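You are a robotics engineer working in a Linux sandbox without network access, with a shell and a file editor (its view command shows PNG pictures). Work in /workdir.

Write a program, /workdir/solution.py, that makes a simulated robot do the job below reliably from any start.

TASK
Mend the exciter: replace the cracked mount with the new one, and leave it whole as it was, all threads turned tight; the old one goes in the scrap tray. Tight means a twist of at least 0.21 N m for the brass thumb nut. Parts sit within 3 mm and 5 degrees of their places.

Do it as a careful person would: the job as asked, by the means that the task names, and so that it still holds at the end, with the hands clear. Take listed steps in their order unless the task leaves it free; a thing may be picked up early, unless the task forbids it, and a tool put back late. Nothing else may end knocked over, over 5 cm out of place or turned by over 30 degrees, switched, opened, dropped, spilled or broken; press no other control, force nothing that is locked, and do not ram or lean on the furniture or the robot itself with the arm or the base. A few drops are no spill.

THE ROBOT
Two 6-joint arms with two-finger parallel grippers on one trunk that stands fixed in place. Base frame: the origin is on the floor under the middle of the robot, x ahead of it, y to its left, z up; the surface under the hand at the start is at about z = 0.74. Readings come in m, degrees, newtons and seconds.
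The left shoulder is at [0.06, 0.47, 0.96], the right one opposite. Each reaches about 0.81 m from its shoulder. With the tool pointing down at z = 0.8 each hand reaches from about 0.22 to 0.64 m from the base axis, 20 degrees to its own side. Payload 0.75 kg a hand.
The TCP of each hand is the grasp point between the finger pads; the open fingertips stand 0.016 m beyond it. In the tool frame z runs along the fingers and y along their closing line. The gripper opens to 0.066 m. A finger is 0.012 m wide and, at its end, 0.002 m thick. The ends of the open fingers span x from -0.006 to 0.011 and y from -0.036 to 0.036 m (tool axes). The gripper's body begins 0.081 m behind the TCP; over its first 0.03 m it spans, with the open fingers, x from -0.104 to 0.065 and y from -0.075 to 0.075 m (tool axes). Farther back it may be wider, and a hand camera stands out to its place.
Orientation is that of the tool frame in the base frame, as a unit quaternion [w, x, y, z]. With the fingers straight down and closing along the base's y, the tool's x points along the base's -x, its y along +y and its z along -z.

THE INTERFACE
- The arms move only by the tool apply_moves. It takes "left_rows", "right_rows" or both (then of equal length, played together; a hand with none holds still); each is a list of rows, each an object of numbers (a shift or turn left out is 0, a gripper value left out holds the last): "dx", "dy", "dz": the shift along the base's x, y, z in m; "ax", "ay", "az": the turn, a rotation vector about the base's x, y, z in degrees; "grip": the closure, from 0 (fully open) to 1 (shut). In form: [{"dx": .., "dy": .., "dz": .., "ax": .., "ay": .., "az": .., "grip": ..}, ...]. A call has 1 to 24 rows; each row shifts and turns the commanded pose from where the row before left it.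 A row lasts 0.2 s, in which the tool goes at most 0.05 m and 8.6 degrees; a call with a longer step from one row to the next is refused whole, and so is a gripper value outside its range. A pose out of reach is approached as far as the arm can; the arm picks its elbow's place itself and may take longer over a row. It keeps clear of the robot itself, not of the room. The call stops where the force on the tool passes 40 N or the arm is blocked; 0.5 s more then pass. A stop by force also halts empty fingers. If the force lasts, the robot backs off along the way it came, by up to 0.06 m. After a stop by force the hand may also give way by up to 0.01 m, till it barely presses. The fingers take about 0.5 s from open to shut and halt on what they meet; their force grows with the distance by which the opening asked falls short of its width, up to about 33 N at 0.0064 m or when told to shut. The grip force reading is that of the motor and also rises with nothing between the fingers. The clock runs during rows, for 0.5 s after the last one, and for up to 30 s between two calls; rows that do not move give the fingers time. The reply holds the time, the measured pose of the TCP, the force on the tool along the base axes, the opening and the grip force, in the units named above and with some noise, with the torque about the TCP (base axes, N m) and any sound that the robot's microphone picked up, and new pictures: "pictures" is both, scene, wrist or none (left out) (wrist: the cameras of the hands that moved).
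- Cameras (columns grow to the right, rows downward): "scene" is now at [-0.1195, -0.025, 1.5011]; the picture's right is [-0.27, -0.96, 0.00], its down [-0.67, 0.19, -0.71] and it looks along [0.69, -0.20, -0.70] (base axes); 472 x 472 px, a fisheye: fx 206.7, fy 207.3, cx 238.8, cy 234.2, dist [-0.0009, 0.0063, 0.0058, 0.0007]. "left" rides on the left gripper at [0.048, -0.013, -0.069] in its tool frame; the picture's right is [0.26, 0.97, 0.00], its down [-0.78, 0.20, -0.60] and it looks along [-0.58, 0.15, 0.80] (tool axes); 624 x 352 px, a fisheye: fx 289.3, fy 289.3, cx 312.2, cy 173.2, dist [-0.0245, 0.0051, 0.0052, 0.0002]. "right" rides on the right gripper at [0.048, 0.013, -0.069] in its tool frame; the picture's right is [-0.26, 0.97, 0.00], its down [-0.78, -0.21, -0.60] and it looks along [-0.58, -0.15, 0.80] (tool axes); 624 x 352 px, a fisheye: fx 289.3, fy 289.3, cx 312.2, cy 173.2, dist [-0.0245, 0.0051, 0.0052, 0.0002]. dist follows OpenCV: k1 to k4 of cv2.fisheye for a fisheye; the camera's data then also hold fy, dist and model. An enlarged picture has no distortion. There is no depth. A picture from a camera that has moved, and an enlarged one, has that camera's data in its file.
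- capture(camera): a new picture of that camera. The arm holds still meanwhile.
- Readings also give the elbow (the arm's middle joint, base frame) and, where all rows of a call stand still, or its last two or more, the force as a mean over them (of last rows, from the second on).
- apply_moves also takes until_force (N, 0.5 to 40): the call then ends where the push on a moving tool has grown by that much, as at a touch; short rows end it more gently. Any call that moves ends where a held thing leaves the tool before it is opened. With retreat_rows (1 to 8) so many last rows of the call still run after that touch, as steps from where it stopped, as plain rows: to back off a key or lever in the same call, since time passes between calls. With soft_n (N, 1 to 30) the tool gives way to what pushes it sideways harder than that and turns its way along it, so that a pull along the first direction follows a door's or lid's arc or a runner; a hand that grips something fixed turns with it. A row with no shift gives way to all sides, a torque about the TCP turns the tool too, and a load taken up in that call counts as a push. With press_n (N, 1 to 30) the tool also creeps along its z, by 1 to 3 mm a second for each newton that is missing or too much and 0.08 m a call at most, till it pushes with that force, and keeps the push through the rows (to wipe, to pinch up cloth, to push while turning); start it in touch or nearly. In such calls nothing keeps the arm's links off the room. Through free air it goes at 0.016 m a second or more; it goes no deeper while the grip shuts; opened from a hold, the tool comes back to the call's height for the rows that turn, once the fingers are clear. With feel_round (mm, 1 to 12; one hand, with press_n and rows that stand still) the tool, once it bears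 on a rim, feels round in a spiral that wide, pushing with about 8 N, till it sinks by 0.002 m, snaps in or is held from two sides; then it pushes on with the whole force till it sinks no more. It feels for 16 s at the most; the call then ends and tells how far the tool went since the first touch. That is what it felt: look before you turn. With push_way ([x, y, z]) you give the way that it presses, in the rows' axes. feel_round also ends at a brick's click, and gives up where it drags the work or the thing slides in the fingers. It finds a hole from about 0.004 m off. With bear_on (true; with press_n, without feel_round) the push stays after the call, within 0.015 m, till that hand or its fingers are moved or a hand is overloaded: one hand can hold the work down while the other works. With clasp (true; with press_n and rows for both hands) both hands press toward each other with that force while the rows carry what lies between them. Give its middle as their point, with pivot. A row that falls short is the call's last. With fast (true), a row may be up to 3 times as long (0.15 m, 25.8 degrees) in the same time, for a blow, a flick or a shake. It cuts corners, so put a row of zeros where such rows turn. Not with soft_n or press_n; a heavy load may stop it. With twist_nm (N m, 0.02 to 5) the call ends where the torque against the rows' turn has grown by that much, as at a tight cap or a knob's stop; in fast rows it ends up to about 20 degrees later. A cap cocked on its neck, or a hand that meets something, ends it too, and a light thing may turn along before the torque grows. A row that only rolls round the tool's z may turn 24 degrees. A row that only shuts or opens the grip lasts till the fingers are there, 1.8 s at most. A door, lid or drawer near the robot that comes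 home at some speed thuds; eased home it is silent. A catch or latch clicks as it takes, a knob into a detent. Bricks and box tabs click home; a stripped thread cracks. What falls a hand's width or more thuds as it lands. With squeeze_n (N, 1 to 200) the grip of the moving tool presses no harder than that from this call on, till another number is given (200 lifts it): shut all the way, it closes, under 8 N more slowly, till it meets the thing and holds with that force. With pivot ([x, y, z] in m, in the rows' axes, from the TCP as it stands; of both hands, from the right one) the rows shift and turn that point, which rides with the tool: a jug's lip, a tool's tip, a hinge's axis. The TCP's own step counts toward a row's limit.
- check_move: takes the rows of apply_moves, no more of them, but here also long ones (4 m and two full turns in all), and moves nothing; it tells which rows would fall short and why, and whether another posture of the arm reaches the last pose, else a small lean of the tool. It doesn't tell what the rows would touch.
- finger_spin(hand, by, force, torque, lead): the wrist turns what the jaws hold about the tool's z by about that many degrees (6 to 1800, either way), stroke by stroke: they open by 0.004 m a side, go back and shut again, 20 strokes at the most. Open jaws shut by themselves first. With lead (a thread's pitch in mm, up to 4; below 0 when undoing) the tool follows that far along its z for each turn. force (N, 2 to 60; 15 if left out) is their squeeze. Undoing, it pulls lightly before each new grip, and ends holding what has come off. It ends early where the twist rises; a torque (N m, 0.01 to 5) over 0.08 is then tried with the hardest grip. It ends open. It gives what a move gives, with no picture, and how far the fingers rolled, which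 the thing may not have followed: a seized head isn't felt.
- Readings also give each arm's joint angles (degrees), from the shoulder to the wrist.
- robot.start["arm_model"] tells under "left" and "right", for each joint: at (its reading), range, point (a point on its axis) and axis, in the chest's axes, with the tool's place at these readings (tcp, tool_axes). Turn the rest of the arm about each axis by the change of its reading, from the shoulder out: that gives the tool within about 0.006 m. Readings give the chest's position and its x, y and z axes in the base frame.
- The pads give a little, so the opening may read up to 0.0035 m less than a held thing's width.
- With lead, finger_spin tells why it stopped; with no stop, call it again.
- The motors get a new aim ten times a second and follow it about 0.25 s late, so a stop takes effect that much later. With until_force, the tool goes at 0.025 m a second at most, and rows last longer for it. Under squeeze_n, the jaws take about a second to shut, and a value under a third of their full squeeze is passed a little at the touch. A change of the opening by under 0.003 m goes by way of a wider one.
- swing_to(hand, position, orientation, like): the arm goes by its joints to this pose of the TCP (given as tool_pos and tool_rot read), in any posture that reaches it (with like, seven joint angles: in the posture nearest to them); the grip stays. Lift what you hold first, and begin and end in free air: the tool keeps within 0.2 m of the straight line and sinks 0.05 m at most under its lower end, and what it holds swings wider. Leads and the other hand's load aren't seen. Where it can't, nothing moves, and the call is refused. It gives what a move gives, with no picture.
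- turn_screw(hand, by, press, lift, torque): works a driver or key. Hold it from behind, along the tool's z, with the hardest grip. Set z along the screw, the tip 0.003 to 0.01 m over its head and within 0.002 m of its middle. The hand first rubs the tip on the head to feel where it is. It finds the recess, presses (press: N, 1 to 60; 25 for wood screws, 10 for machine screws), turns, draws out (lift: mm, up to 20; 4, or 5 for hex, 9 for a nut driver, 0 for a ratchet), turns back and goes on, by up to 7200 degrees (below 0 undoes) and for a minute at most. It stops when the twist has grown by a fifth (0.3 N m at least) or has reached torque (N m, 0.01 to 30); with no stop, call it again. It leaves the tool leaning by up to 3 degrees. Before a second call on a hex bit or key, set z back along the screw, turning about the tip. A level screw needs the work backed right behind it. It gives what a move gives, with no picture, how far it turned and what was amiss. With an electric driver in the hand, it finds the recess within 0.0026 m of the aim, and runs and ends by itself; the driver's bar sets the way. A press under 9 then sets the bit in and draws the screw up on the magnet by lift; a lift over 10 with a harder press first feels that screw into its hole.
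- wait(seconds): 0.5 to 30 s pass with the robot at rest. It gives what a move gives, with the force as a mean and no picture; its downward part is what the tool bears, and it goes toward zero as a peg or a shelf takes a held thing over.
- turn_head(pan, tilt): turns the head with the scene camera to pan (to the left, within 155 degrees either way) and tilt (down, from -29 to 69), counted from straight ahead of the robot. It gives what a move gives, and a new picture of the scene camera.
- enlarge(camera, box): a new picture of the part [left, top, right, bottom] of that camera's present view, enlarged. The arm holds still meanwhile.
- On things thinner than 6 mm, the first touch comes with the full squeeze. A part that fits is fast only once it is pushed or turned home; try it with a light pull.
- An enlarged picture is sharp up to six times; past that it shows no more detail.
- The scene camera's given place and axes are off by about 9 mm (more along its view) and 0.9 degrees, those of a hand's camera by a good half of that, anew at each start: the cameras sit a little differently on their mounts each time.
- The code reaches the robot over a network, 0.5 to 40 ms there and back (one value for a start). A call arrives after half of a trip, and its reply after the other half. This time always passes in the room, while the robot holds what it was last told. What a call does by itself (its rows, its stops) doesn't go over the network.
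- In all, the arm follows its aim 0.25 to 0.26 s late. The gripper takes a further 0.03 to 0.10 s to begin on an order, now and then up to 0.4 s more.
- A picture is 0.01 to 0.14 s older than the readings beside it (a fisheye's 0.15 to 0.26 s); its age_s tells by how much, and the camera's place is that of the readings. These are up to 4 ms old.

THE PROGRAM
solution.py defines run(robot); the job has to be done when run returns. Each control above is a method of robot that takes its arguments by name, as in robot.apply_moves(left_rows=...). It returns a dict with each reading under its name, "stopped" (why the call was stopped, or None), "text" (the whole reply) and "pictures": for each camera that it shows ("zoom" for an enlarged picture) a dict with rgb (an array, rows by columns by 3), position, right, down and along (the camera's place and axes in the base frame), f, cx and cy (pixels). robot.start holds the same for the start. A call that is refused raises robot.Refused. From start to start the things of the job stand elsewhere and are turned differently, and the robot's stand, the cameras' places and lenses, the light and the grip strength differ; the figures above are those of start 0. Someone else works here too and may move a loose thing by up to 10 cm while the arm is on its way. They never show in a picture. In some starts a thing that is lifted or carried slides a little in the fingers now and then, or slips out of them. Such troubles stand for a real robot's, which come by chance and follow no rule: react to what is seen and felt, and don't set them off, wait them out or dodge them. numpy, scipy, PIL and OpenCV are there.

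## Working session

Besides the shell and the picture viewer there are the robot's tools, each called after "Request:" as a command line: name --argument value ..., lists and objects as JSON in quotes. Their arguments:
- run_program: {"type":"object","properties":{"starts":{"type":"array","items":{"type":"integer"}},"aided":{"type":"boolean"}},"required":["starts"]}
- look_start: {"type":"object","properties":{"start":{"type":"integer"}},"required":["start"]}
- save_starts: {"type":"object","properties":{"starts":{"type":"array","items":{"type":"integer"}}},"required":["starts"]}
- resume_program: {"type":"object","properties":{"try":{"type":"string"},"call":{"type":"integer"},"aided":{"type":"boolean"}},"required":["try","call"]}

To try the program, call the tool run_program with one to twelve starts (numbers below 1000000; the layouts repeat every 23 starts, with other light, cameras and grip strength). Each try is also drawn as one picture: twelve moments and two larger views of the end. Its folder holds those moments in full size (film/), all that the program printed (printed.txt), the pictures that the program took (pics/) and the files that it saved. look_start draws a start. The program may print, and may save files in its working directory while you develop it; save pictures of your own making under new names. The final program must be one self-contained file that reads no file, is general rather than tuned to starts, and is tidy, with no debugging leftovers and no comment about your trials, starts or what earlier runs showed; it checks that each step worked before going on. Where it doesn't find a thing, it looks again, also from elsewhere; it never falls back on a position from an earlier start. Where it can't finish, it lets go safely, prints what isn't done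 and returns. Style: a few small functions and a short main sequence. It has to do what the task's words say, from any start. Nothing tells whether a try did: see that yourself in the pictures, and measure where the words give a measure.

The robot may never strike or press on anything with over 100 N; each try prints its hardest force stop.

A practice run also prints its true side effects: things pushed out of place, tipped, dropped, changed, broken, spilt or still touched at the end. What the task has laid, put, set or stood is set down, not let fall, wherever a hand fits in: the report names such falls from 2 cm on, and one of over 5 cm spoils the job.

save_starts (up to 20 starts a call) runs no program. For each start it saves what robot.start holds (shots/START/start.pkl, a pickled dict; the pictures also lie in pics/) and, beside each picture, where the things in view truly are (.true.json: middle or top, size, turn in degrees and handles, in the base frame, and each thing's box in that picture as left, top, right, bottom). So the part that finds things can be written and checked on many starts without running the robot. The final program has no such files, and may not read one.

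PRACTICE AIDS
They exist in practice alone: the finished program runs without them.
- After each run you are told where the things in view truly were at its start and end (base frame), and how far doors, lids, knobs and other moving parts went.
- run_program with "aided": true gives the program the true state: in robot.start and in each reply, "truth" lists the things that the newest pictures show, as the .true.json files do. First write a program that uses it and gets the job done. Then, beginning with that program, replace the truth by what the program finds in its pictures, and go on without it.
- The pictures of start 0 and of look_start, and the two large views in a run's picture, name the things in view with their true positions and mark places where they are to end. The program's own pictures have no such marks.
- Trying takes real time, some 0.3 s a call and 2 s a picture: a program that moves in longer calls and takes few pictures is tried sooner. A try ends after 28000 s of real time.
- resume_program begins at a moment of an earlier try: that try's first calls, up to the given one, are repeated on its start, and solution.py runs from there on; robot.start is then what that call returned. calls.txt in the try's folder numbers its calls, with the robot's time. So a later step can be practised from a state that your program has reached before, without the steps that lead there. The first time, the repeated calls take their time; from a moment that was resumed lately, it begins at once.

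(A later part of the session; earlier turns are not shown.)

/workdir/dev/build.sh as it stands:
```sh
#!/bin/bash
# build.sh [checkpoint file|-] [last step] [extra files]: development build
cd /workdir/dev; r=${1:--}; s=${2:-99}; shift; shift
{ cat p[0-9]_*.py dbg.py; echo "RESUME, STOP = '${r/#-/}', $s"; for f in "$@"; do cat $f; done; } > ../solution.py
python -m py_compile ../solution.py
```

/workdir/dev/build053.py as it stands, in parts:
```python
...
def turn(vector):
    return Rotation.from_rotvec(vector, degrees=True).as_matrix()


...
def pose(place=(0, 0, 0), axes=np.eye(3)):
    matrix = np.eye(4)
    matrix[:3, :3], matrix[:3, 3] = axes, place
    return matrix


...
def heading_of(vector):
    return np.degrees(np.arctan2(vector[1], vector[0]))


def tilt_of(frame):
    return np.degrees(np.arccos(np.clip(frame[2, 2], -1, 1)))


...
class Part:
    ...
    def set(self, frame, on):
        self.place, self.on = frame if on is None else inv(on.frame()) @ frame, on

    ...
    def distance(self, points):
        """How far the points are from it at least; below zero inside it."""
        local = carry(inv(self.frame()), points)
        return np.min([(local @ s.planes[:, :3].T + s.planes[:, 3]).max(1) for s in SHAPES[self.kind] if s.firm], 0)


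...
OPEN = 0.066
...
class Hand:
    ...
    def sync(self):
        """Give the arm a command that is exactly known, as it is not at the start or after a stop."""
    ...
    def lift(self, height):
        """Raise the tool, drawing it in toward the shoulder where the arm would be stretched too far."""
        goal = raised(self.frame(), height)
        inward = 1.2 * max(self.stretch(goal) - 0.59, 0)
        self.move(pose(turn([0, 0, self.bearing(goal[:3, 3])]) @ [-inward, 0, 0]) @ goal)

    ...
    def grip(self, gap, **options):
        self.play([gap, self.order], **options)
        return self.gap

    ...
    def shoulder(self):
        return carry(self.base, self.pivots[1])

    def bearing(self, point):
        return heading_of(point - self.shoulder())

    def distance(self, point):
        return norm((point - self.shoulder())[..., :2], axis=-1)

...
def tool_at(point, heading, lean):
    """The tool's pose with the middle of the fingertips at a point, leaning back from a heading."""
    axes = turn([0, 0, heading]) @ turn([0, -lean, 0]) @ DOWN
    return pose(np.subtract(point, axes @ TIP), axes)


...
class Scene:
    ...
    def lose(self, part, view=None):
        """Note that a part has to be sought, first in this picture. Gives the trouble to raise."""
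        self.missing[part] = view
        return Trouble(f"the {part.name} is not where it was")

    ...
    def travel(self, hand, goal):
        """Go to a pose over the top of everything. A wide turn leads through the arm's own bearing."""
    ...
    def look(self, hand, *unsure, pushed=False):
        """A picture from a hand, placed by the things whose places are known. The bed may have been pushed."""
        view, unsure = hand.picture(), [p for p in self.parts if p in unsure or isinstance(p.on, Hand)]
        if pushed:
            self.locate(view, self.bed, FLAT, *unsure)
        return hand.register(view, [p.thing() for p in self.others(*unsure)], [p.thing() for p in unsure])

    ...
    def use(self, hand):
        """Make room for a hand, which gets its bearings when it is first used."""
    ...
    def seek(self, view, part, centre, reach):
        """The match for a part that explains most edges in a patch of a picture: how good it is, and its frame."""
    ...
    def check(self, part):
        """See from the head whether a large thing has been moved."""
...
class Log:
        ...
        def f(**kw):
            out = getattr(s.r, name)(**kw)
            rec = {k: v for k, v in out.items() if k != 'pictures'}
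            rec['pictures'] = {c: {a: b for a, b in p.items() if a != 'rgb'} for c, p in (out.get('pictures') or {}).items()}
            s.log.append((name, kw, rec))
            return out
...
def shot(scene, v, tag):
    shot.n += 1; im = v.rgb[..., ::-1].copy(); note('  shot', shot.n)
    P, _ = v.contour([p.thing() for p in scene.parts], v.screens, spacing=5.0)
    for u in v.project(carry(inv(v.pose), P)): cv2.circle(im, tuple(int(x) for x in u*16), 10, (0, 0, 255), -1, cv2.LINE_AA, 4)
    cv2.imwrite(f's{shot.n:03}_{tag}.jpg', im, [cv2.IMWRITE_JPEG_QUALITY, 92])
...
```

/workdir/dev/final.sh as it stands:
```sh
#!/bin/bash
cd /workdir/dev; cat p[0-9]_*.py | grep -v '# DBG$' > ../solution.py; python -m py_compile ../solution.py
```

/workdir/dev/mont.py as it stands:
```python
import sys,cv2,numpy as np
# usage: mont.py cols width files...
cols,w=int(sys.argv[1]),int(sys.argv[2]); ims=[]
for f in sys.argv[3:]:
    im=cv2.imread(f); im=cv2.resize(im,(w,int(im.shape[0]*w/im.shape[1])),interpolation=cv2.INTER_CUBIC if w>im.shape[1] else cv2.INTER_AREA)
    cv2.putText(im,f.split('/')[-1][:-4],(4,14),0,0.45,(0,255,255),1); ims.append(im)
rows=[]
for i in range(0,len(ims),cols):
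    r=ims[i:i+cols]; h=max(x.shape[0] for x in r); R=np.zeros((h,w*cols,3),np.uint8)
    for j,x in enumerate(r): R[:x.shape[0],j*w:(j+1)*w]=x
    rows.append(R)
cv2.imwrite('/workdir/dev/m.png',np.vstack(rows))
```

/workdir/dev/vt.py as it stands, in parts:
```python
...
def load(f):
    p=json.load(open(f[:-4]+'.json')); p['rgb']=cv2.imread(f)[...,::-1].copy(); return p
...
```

```bash
cd /workdir/dev; mkdir -p bak053; cp p[0-9]_*.py bak053/; grep -n "held thing" ../runs/053_start272/calls.txt | head -2; grep CHECKPOINT ../runs/053_start272/notes.txt; python - <<'E'
import pickle
L=pickle.load(open('/workdir/runs/053_start272/log.pkl','rb'))
for i,(n,k,o) in enumerate(L,1):
    if o.get('stopped'): print(i,n,o['stopped'][:60],o['clock']); break
E
cat > e47.py <<'E'
DONE = 99
def experiment(scene):
    h = scene.hands[1]; nut = scene.nuts[1]
    for g in scene.hands: g.order, g.synced = g.reading, False
    nut.set(pose((0.11, -0.18, 0)), None); scene.lose(nut)
    h.grip(OPEN); h.sync(); h.lift(0.06)
    scene.parts.remove(nut); scene.use(h); scene.check(scene.tray); scene.parts.append(nut)
    c = np.array([0.036, -0.258, 0])
    for height, back in ((0.16, 0.08), (0.16, 0.03), (0.11, 0.05), (0.11, 0.01), (0.07, 0.0)):
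        b = h.bearing(c); reach = h.distance(c) - back
        scene.travel(h, tool_at(h.shoulder() * [1, 1, 0] + turn([0, 0, b]) @ [reach, 0, height], b, 10))
        v = scene.look(h, nut); m, f = scene.seek(v, nut, c, (0.02, 0.02)); nut.set(f, None); shot(scene, v, 'close')
        print(height, back, '%.2f %.2f' % (v.share, m), (f[:3, 3] * 1e3).round(), round(tilt_of(f)), round(heading_of(f[:2, 2])))
E
cp ../runs/053_start272/ck03.ck ck272.ck; ./build.sh /workdir/dev/ck272.ck 99 e47.py
```

```text
CHECKPOINT 1 calls 6 t None
CHECKPOINT 2 calls 8 t None
CHECKPOINT 3 calls 9 t None
120 apply_moves stopped in row 9 (right hand): the held thing left the tool; 252.7
```

Request:
resume_program --try "053_start272" --call 120 --aided true

```text
start 272: the program ran to its end; ended at 299 s after 26 calls; force stops 0; side effects: none; picture: runs/055_start272/film.png
truly, at the start (base frame, m): exciter bed middle [0.495, 0.015, 0.791], turned -90.0 degrees; motor platform middle [0.495, 0.015, 0.817], turned -90.0 degrees; mount middle [0.384, 0.275, 0.76], turned 60.0 degrees; top bush middle [0.495, 0.093, 0.805], turned -90.0 degrees; mount middle [0.495, -0.063, 0.778], turned -90.0 degrees; top bush middle [0.495, -0.063, 0.805], turned -90.0 degrees; brass thumb nut middle [0.495, 0.093, 0.82], turned -90.0 degrees; brass thumb nut middle [0.495, -0.063, 0.82], turned -90.0 degrees; cracked mount middle [0.495, 0.093, 0.778], turned -90.0 degrees; scrap tray top [0.47, -0.23, 0.756], turned -90.0 degrees; scrap tray middle [0.47, -0.23, 0.767], turned -90.0 degrees; exciter repair board middle [0.53, 0.015, 0.746], turned -90.0 degrees
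truly, at the end (base frame, m): exciter bed middle [0.495, 0.015, 0.791], turned -90.0 degrees; motor platform middle [0.495, 0.015, 0.817], turned -90.0 degrees; mount middle [0.384, 0.275, 0.76], turned 60.0 degrees; top bush middle [0.495, 0.093, 0.805], turned -90.0 degrees; mount middle [0.495, -0.063, 0.778], turned -90.0 degrees; top bush middle [0.495, -0.063, 0.805], turned -90.0 degrees; brass thumb nut middle [0.495, 0.093, 0.82], turned -90.0 degrees; brass thumb nut middle [0.529, -0.243, 0.766], turned 45.0 degrees; cracked mount middle [0.495, 0.093, 0.778], turned -90.0 degrees; scrap tray top [0.466, -0.231, 0.756], turned -91.0 degrees; scrap tray middle [0.466, -0.231, 0.767], turned -91.0 degrees; exciter repair board middle [0.53, 0.015, 0.746], turned -90.0 degrees; folded blue t-shirt middle [0.742, -0.449, 0.779], turned 91.0 degrees; green t-shirt middle [0.76, -0.449, 0.801]; folded blue t-shirt middle [0.749, -0.454, 0.758], turned 89.0 degrees; shirt board middle [0.745, -0.45, 0.744], turned -90.0 degrees
0.16 0.08 0.79 0.08 [  41. -254.   15.] 180 -167
0.16 0.03 0.80 0.11 [  43. -258.    3.] 25 -134
0.11 0.05 0.73 0.08 [  31. -263.   16.] 91 15
0.11 0.01 0.80 0.11 [  34. -261.    4.] 25 1
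0.07 0.0 0.76 0.06 [  35. -255.   15.] 180 -39
all done
```

```bash
cd /workdir/runs/054_start272; python ../../dev/mont.py 3 624 s*close.jpg; grep "seek right\|shot" notes.txt | cut -c1-100
```

```text
bash: cd: /workdir/runs/054_start272: No such file or directory
python3.13: can't open file '/workdir/../../dev/mont.py': [Errno 2] No such file or directory
grep: notes.txt: No such file or directory
```

View /workdir/dev/m.png

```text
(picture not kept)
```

```bash
cd /workdir/runs/055_start272; python ../../dev/mont.py 2 624 $(ls pics/*right*.png | sort -V | tail -4)
```

```text
(no output)
```

View /workdir/dev/m.png

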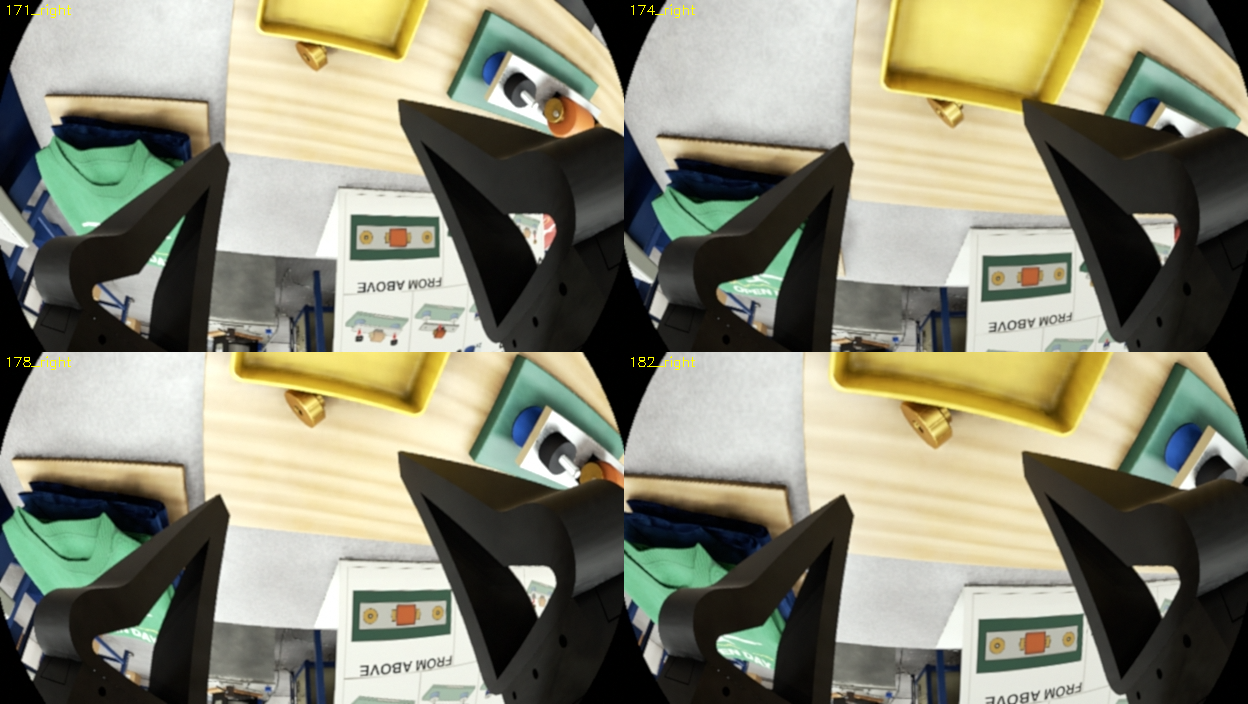

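```bash
cd /workdir/dev; ./final.sh; cp ../solution.py final056.py; awk 'length>120' ../solution.py | wc -l; grep -nE "\b(note|shot|st|truth|where)\(|DBG|pickle|open\(" ../solution.py; diff final046.py ../solution.py | grep -c '^[<>]'; wc -l ../solution.py; head -24 ../solution.py
```

```text
0
84:        cross = -start / np.where(np.abs(slope) < 1e-12, 1e-12, slope)
85:        enter = np.where(slope < 0, cross, 0).max(1)
86:        return enter < np.where(slope >= 0, cross, 1).min(1).clip(max=1)
111
1523 ../solution.py
"""Mend the exciter: take it apart, swap the cracked mount for the new one and put it together again.

Things are found by fitting the edges of their shapes to the pictures. The arms read their poses only roughly, so each
hand corrects its own from what its camera sees of the things that are already known. Every step is checked in a
picture or by the twist on the wrist, and is tried again where it has not worked.
"""
from collections import namedtuple
from contextlib import suppress
from itertools import product
from operator import itemgetter

import cv2
import numpy as np
from scipy.spatial import ConvexHull
from scipy.spatial.transform import Rotation

# ---------------------------------------------------------------- poses (4 x 4, metres and degrees)


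def turn(vector):
    return Rotation.from_rotvec(vector, degrees=True).as_matrix()


def angles(matrix):
```

Request:
run_program --starts '[276,278,280,282,284,286,288,290,292,295]'

```text
start 276: the program ran to its end; ended at 2220 s after 1234 calls; force stops 0; side effects: none; picture: runs/056_start276/film.png
truly, at the start (base frame, m): exciter bed middle [0.495, -0.085, 0.791], turned -90.0 degrees; motor platform middle [0.495, -0.085, 0.817], turned -90.0 degrees; mount middle [0.381, 0.117, 0.759], turned -5.0 degrees; top bush middle [0.495, -0.007, 0.805], turned -90.0 degrees; top bush middle [0.495, -0.163, 0.805], turned -90.0 degrees; brass thumb nut middle [0.495, -0.007, 0.82], turned -90.0 degrees; brass thumb nut middle [0.495, -0.163, 0.82], turned -90.0 degrees; cracked mount middle [0.495, -0.007, 0.778], turned -90.0 degrees; scrap tray top [0.47, -0.33, 0.756], turned -90.0 degrees; scrap tray middle [0.47, -0.33, 0.767], turned -90.0 degrees; exciter repair board middle [0.53, -0.085, 0.746], turned -90.0 degrees; exciter leaflet middle [0.785, -0.052, 0.873], turned -90.0 degrees
truly, at the end (base frame, m): exciter bed middle [0.516, -0.094, 0.791], turned -96.0 degrees; motor platform middle [0.516, -0.094, 0.817], turned -96.0 degrees; mount middle [0.525, -0.017, 0.778], turned -30.0 degrees; top bush middle [0.525, -0.017, 0.805], turned -84.0 degrees; mount middle [0.508, -0.172, 0.778], turned -96.0 degrees; top bush middle [0.508, -0.171, 0.805], turned -89.0 degrees; brass thumb nut middle [0.524, -0.017, 0.82], turned -42.0 degrees; brass thumb nut middle [0.508, -0.172, 0.82], turned 170.0 degrees; cracked mount middle [0.475, -0.328, 0.768], turned -147.0 degrees; scrap tray top [0.472, -0.33, 0.756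], turned -90.0 degrees; scrap tray middle [0.472, -0.33, 0.767], turned -90.0 degrees
Could not screw on the left nut: the left nut is not where it was.
Could not screw on the left nut: the left nut does not get tight.
Could not screw on the left nut: the left nut does not get tight.
The left nut is tight: 0.42 N m.
The right nut is tight: 0.38 N m.
The exciter is mended and the cracked mount is in the tray.

start 278: the program ran to its end; ended at 1544 s after 847 calls; force stops 0; side effects: none; picture: runs/056_start278/film.png
truly, at the start (base frame, m): exciter bed middle [0.493, -0.011, 0.791], turned -91.0 degrees; motor platform middle [0.493, -0.011, 0.817], turned -91.0 degrees; mount middle [0.379, 0.029, 0.759], turned -176.0 degrees; top bush middle [0.494, 0.067, 0.805], turned -91.0 degrees; mount middle [0.492, -0.089, 0.778], turned -91.0 degrees; top bush middle [0.492, -0.089, 0.805], turned -91.0 degrees; brass thumb nut middle [0.492, -0.089, 0.82], turned -91.0 degrees; cracked mount middle [0.494, 0.067, 0.778], turned -91.0 degrees; scrap tray top [0.465, -0.256, 0.756], turned -91.0 degrees; scrap tray middle [0.465, -0.256, 0.767], turned -91.0 degrees; exciter repair board middle [0.528, -0.012, 0.746], turned -91.0 degrees
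truly, at the end (base frame, m): exciter bed middle [0.501, -0.011, 0.791], turned -92.0 degrees; motor platform middle [0.502, -0.01, 0.817], turned -92.0 degrees; mount middle [0.505, 0.066, 0.778], turned 157.0 degrees; top bush middle [0.505, 0.067, 0.805], turned -123.0 degrees; mount middle [0.498, -0.089, 0.778], turned -92.0 degrees; top bush middle [0.498, -0.089, 0.805], turned -89.0 degrees; brass thumb nut middle [0.505, 0.067, 0.82], turned -131.0 degrees; brass thumb nut middle [0.498, -0.089, 0.82], turned 160.0 degrees; cracked mount middle [0.467, -0.255, 0.768], turned -134.0 degrees; scrap tray top [0.467, -0.255, 0.756], turned -91.0 degrees; scrap tray middle [0.467, -0.255, 0.767], turned -91.0 degrees
The left nut is tight: 0.35 N m.
The right nut is tight: 0.41 N m.
The exciter is mended and the cracked mount is in the tray.

start 280: the program ran to its end; ended at 1559 s after 847 calls; force stops 0; side effects: none; picture: runs/056_start280/film.png
truly, at the start (base frame, m): exciter bed middle [0.495, 0.015, 0.791], turned -90.0 degrees; motor platform middle [0.495, 0.015, 0.817], turned -90.0 degrees; mount middle [0.381, 0.269, 0.759], turned 67.0 degrees; mount middle [0.495, -0.063, 0.778], turned -90.0 degrees; top bush middle [0.495, -0.063, 0.805], turned -90.0 degrees; brass thumb nut middle [0.495, -0.063, 0.82], turned -90.0 degrees; cracked mount middle [0.495, 0.093, 0.778], turned -90.0 degrees; scrap tray top [0.47, -0.23, 0.756], turned -90.0 degrees; scrap tray middle [0.47, -0.23, 0.767], turned -90.0 degrees; exciter repair board middle [0.53, 0.015, 0.746], turned -90.0 degrees
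truly, at the end (base frame, m): exciter bed middle [0.504, 0.017, 0.791], turned -88.0 degrees; motor platform middle [0.505, 0.017, 0.817], turned -88.0 degrees; mount middle [0.502, 0.095, 0.778], turned 43.0 degrees; top bush middle [0.502, 0.095, 0.805], turned -109.0 degrees; brass thumb nut middle [0.501, 0.095, 0.82], turned 129.0 degrees; cracked mount middle [0.473, -0.227, 0.768], turned -115.0 degrees; scrap tray top [0.473, -0.229, 0.756], turned -90.0 degrees; scrap tray middle [0.473, -0.229, 0.767], turned -90.0 degrees
Could not put on the platform: the platform is not where it was.
The left nut is tight: 0.40 N m.
The right nut is tight: 0.33 N m.
The exciter is mended and the cracked mount is in the tray.

start 282: the program ran to its end; ended at 1464 s after 782 calls; force stops 0; side effects: none; picture: runs/056_start282/film.png
truly, at the start (base frame, m): exciter bed middle [0.493, 0.014, 0.791], turned -90.0 degrees; motor platform middle [0.493, 0.014, 0.817], turned -90.0 degrees; mount middle [0.392, 0.273, 0.764], turned 158.0 degrees; top bush middle [0.492, 0.092, 0.805], turned -90.0 degrees; mount middle [0.493, -0.064, 0.778], turned -90.0 degrees; top bush middle [0.493, -0.064, 0.805], turned -90.0 degrees; brass thumb nut middle [0.492, 0.092, 0.82], turned -90.0 degrees; brass thumb nut middle [0.493, -0.064, 0.82], turned -90.0 degrees; cracked mount middle [0.492, 0.092, 0.778], turned -90.0 degrees; scrap tray top [0.469, -0.232, 0.756], turned -90.0 degrees; scrap tray middle [0.469, -0.232, 0.767], turned -90.0 degrees; exciter repair board middle [0.528, 0.014, 0.746], turned -90.0 degrees
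truly, at the end (base frame, m): exciter bed middle [0.499, 0.013, 0.791], turned -89.0 degrees; motor platform middle [0.499, 0.013, 0.817], turned -89.0 degrees; mount middle [0.498, 0.091, 0.778], turned 178.0 degrees; top bush middle [0.498, 0.091, 0.805], turned -89.0 degrees; mount middle [0.5, -0.065, 0.778], turned -89.0 degrees; brass thumb nut middle [0.498, 0.091, 0.82], turned -121.0 degrees; cracked mount middle [0.471, -0.233, 0.768], turned -116.0 degrees; scrap tray top [0.471, -0.231, 0.756], turned -89.0 degrees; scrap tray middle [0.471, -0.231, 0.767], turned -89.0 degrees
The left nut is tight: 0.40 N m.
Could not put on the right bush: the right bush is not where it was.
The right nut is tight: 0.44 N m.
The exciter is mended and the cracked mount is in the tray.

start 284: the program ran to its end; ended at 1393 s after 752 calls; force stops 0; side effects: none; picture: runs/056_start284/film.png
truly, at the start (base frame, m): exciter bed middle [0.492, 0.024, 0.791], turned -90.0 degrees; motor platform middle [0.492, 0.024, 0.817], turned -90.0 degrees; mount middle [0.453, 0.277, 0.764], turned -54.0 degrees; top bush middle [0.493, 0.102, 0.805], turned -90.0 degrees; mount middle [0.491, -0.054, 0.778], turned -90.0 degrees; top bush middle [0.491, -0.054, 0.805], turned -90.0 degrees; brass thumb nut middle [0.493, 0.102, 0.82], turned -90.0 degrees; brass thumb nut middle [0.491, -0.054, 0.82], turned -90.0 degrees; cracked mount middle [0.493, 0.102, 0.778], turned -90.0 degrees; scrap tray top [0.465, -0.221, 0.756], turned -90.0 degrees; scrap tray middle [0.465, -0.221, 0.767], turned -90.0 degrees; exciter repair board middle [0.527, 0.024, 0.746], turned -90.0 degrees
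truly, at the end (base frame, m): exciter bed middle [0.497, 0.024, 0.791], turned -90.0 degrees; motor platform middle [0.498, 0.023, 0.817], turned -90.0 degrees; mount middle [0.498, 0.102, 0.778], turned -66.0 degrees; top bush middle [0.498, 0.102, 0.805], turned -92.0 degrees; mount middle [0.497, -0.054, 0.778], turned -90.0 degrees; brass thumb nut middle [0.498, 0.102, 0.82], turned -149.0 degrees; cracked mount middle [0.47, -0.218, 0.768], turned -116.0 degrees; scrap tray top [0.47, -0.218, 0.756], turned -90.0 degrees; scrap tray middle [0.47, -0.218, 0.767], turned -90.0 degrees
The left nut is tight: 0.36 N m.
The right nut is tight: 0.38 N m.
The exciter is mended and the cracked mount is in the tray.

start 286: the program ran to its end; ended at 1457 s after 777 calls; force stops 0; side effects: none; picture: runs/056_start286/film.png
truly, at the start (base frame, m): exciter bed middle [0.549, 0.152, 0.791], turned -89.0 degrees; motor platform middle [0.549, 0.152, 0.817], turned -89.0 degrees; mount middle [0.471, 0.412, 0.764], turned -39.0 degrees; top bush middle [0.547, 0.23, 0.805], turned -89.0 degrees; mount middle [0.55, 0.074, 0.778], turned -89.0 degrees; top bush middle [0.55, 0.074, 0.805], turned -89.0 degrees; brass thumb nut middle [0.547, 0.23, 0.82], turned -89.0 degrees; brass thumb nut middle [0.55, 0.074, 0.82], turned -89.0 degrees; cracked mount middle [0.547, 0.23, 0.778], turned -89.0 degrees; scrap tray top [0.528, -0.093, 0.756], turned -89.0 degrees; scrap tray middle [0.528, -0.093, 0.767], turned -89.0 degrees; exciter repair board middle [0.584, 0.153, 0.746], turned -89.0 degrees
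truly, at the end (base frame, m): exciter bed middle [0.554, 0.151, 0.791], turned -90.0 degrees; motor platform middle [0.554, 0.15, 0.817], turned -90.0 degrees; mount middle [0.554, 0.229, 0.778], turned -53.0 degrees; top bush middle [0.554, 0.228, 0.805], turned -94.0 degrees; mount middle [0.554, 0.073, 0.778], turned -90.0 degrees; top bush middle [0.554, 0.072, 0.805], turned -55.0 degrees; brass thumb nut middle [0.554, 0.229, 0.82], turned 153.0 degrees; brass thumb nut middle [0.554, 0.073, 0.82], turned -129.0 degrees; cracked mount middle [0.534, -0.09, 0.768], turned 167.0 degrees; scrap tray top [0.532, -0.091, 0.756], turned -89.0 degrees; exciter repair board middle [0.585, 0.152, 0.746], turned -89.0 degrees
The left nut is tight: 0.43 N m.
The right nut is tight: 0.38 N m.
The exciter is mended and the cracked mount is in the tray.

start 288: the program ran to its end; ended at 481 s after 211 calls; force stops 0; side effects: none; picture: runs/056_start288/film.png
truly, at the start (base frame, m): exciter bed middle [0.553, 0.139, 0.791], turned -91.0 degrees; motor platform middle [0.553, 0.139, 0.817], turned -91.0 degrees; mount middle [0.48, 0.4, 0.764], turned 108.0 degrees; top bush middle [0.554, 0.217, 0.805], turned -91.0 degrees; brass thumb nut middle [0.554, 0.217, 0.82], turned -91.0 degrees; cracked mount middle [0.554, 0.217, 0.778], turned -91.0 degrees; scrap tray top [0.523, -0.106, 0.756], turned -91.0 degrees; scrap tray middle [0.523, -0.106, 0.767], turned -91.0 degrees; exciter repair board middle [0.588, 0.138, 0.746], turned -91.0 degrees
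truly, at the end (base frame, m): exciter bed middle [0.553, 0.138, 0.791], turned -91.0 degrees; motor platform middle [0.553, 0.138, 0.817], turned -91.0 degrees; mount middle [0.48, 0.4, 0.764], turned 108.0 degrees; top bush middle [0.554, 0.216, 0.805], turned -91.0 degrees; mount middle [0.552, 0.06, 0.778], turned -91.0 degrees; top bush middle [0.552, 0.06, 0.805], turned -91.0 degrees; brass thumb nut middle [0.646, 0.068, 0.759], turned 124.0 degrees; scrap tray top [0.523, -0.106, 0.756], turned -91.0 degrees
Could not take off the right nut: the left hand was stopped in row 8 (left hand): the held thing left the tool; the commanded pose is now the measured one.
Could not take off the right nut: there is no place within reach for the right nut.
Could not take off the right nut: there is no place within reach for the right nut.
Could not take off the right nut: there is no place within reach for the right nut.
Could not take off the right nut: there is no place within reach for the right nut.
Could not take off the right nut: there is no place within reach for the right nut.
Could not take off the right nut: there is no place within reach for the right nut.
Could not take off the right nut: there is no place within reach for the right nut.
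Could not take off the right nut: there is no place within reach for the right nut.
Could not take off the right nut: there is no place within reach for the right nut.
Stopped: trying to take off the right nut fails again and again. Not done: take off the right nut; take off the right bush; take off the left nut; take off the left bush; take off the platform; find the cracked mount; put the cracked mount in the tray; put on the new mount; put on the platform; put on the left bush; screw on the left nut; put on the right bush; screw on the right nut; take the hands away.

start 290: the program ran to its end; ended at 1540 s after 852 calls; force stops 0; side effects: none; picture: runs/056_start290/film.png
truly, at the start (base frame, m): exciter bed middle [0.49, -0.072, 0.791], turned -91.0 degrees; motor platform middle [0.49, -0.072, 0.817], turned -91.0 degrees; mount middle [0.396, 0.2, 0.764], turned 8.0 degrees; mount middle [0.489, -0.15, 0.778], turned -91.0 degrees; top bush middle [0.489, -0.15, 0.805], turned -91.0 degrees; brass thumb nut middle [0.491, 0.006, 0.82], turned -91.0 degrees; brass thumb nut middle [0.489, -0.15, 0.82], turned -91.0 degrees; cracked mount middle [0.491, 0.006, 0.778], turned -91.0 degrees; scrap tray top [0.463, -0.317, 0.756], turned -91.0 degrees; exciter repair board middle [0.525, -0.072, 0.746], turned -91.0 degrees; scrap tray middle [0.463, -0.317, 0.767], turned -91.0 degrees
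truly, at the end (base frame, m): exciter bed middle [0.49, -0.072, 0.791], turned -90.0 degrees; motor platform middle [0.491, -0.071, 0.817], turned -91.0 degrees; mount middle [0.491, 0.006, 0.778], turned -45.0 degrees; top bush middle [0.491, 0.006, 0.805], turned -74.0 degrees; mount middle [0.49, -0.15, 0.778], turned -90.0 degrees; top bush middle [0.49, -0.149, 0.805], turned -104.0 degrees; brass thumb nut middle [0.491, 0.006, 0.82], turned -2.0 degrees; brass thumb nut middle [0.49, -0.15, 0.82], turned -95.0 degrees; cracked mount middle [0.466, -0.317, 0.768], turned -148.0 degrees; scrap tray top [0.465, -0.316, 0.756], turned -90.0 degrees; scrap tray middle [0.465, -0.316, 0.767], turned -90.0 degrees
Could not put on the platform: the platform is not where it was.
The left nut is tight: 0.36 N m.
The right nut is tight: 0.41 N m.
The exciter is mended and the cracked mount is in the tray.

start 292: the program ran to its end; ended at 1428 s after 782 calls; force stops 0; side effects: none; picture: runs/056_start292/film.png
truly, at the start (base frame, m): exciter bed middle [0.491, 0.032, 0.791], turned -92.0 degrees; motor platform middle [0.491, 0.032, 0.817], turned -92.0 degrees; mount middle [0.38, 0.297, 0.758], turned 54.0 degrees; top bush middle [0.493, 0.11, 0.805], turned -92.0 degrees; mount middle [0.488, -0.046, 0.778], turned -92.0 degrees; top bush middle [0.488, -0.046, 0.805], turned -92.0 degrees; brass thumb nut middle [0.493, 0.11, 0.82], turned -92.0 degrees; brass thumb nut middle [0.488, -0.046, 0.82], turned -92.0 degrees; cracked mount middle [0.493, 0.11, 0.778], turned -92.0 degrees; scrap tray top [0.456, -0.212, 0.756], turned -92.0 degrees; scrap tray middle [0.456, -0.212, 0.767], turned -92.0 degrees; exciter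 repair board middle [0.526, 0.031, 0.746], turned -92.0 degrees
truly, at the end (base frame, m): exciter bed middle [0.5, 0.032, 0.791], turned -91.0 degrees; motor platform middle [0.501, 0.031, 0.817], turned -91.0 degrees; top bush middle [0.502, 0.109, 0.805], turned -92.0 degrees; mount middle [0.499, -0.046, 0.778], turned -91.0 degrees; brass thumb nut middle [0.502, 0.11, 0.82], turned -158.0 degrees; cracked mount middle [0.461, -0.208, 0.768], turned -117.0 degrees; scrap tray top [0.459, -0.211, 0.756], turned -92.0 degrees; scrap tray middle [0.459, -0.211, 0.767], turned -92.0 degrees
The left nut is tight: 0.34 N m.
The right nut is tight: 0.40 N m.
The exciter is mended and the cracked mount is in the tray.

start 295: the program ran to its end; ended at 1468 s after 786 calls; force stops 0; side effects: none; picture: runs/056_start295/film.png
truly, at the start (base frame, m): exciter bed middle [0.495, 0.015, 0.791], turned -90.0 degrees; motor platform middle [0.495, 0.015, 0.817], turned -90.0 degrees; mount middle [0.384, 0.275, 0.76], turned 60.0 degrees; top bush middle [0.495, 0.093, 0.805], turned -90.0 degrees; mount middle [0.495, -0.063, 0.778], turned -90.0 degrees; top bush middle [0.495, -0.063, 0.805], turned -90.0 degrees; brass thumb nut middle [0.495, 0.093, 0.82], turned -90.0 degrees; brass thumb nut middle [0.495, -0.063, 0.82], turned -90.0 degrees; scrap tray top [0.47, -0.23, 0.756], turned -90.0 degrees; scrap tray middle [0.47, -0.23, 0.767], turned -90.0 degrees; exciter repair board middle [0.53, 0.015, 0.746], turned -90.0 degrees
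truly, at the end (base frame, m): exciter bed middle [0.497, 0.015, 0.791], turned -90.0 degrees; motor platform middle [0.497, 0.014, 0.817], turned -90.0 degrees; mount middle [0.498, 0.092, 0.778], turned 40.0 degrees; top bush middle [0.498, 0.093, 0.805], turned -90.0 degrees; brass thumb nut middle [0.498, 0.093, 0.82], turned -172.0 degrees; cracked mount middle [0.472, -0.229, 0.768], turned -144.0 degrees; scrap tray top [0.474, -0.229, 0.756], turned -90.0 degrees; scrap tray middle [0.474, -0.229, 0.767], turned -90.0 degrees
Could not put on the new mount: the new mount is not where it was.
The left nut is tight: 0.36 N m.
The right nut is tight: 0.38 N m.
The exciter is mended and the cracked mount is in the tray.
```

```bash
cd /workdir/runs; cmp ../solution.py ../dev/final056.py && echo same; P=($(ls 056_start276/pics/*.png | sort -V)); n=${#P[@]}; echo $n; python ../dev/mont.py 3 624 $(for s in 280 282 284 292 295 286; do ls 056_start$s/pics/*.png | sort -V | tail -1; done) ${P[$((n-75))]} ${P[$((n-55))]} ${P[$((n-36))]} ${P[$((n-30))]} $(ls 056_start288/pics/*left*.png | sort -V | tail -1) $(ls 056_start292/pics/*left*.png | sort -V | tail -1); head -3 056_start276/calls.txt | cut -c1-200; grep -il "crack\|thud" 056_start*/calls.txt
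```

```text
same
186
1 2.2 s apply_moves
2 6.1 s apply_moves
3 8.3 s apply_moves
```

View /workdir/dev/m.png

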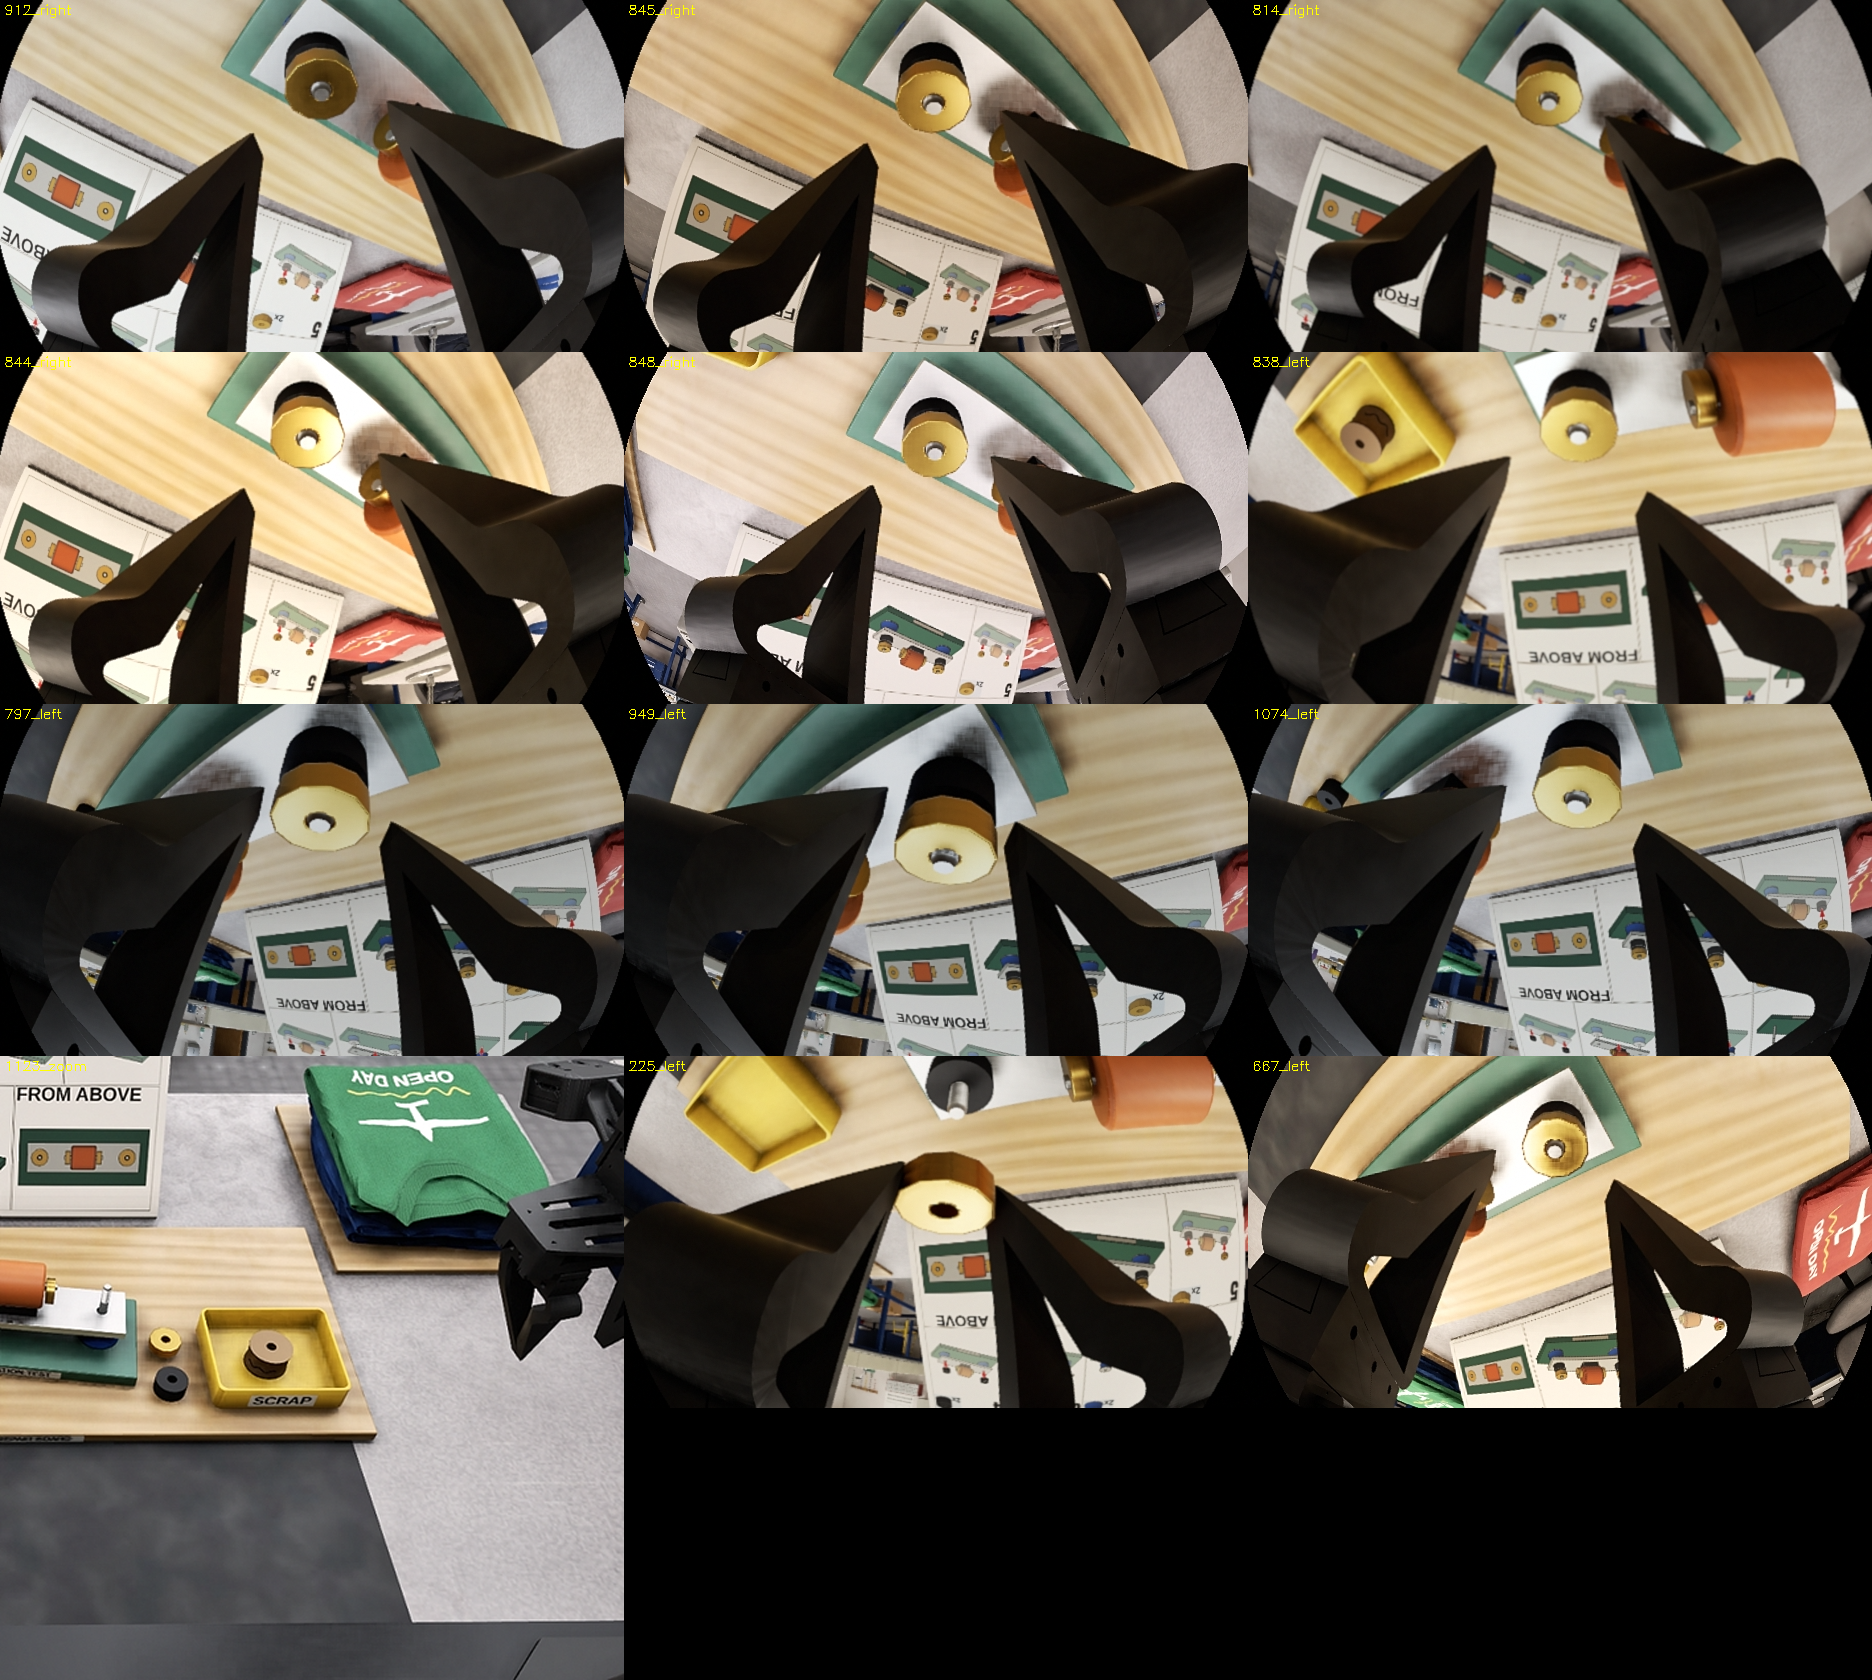

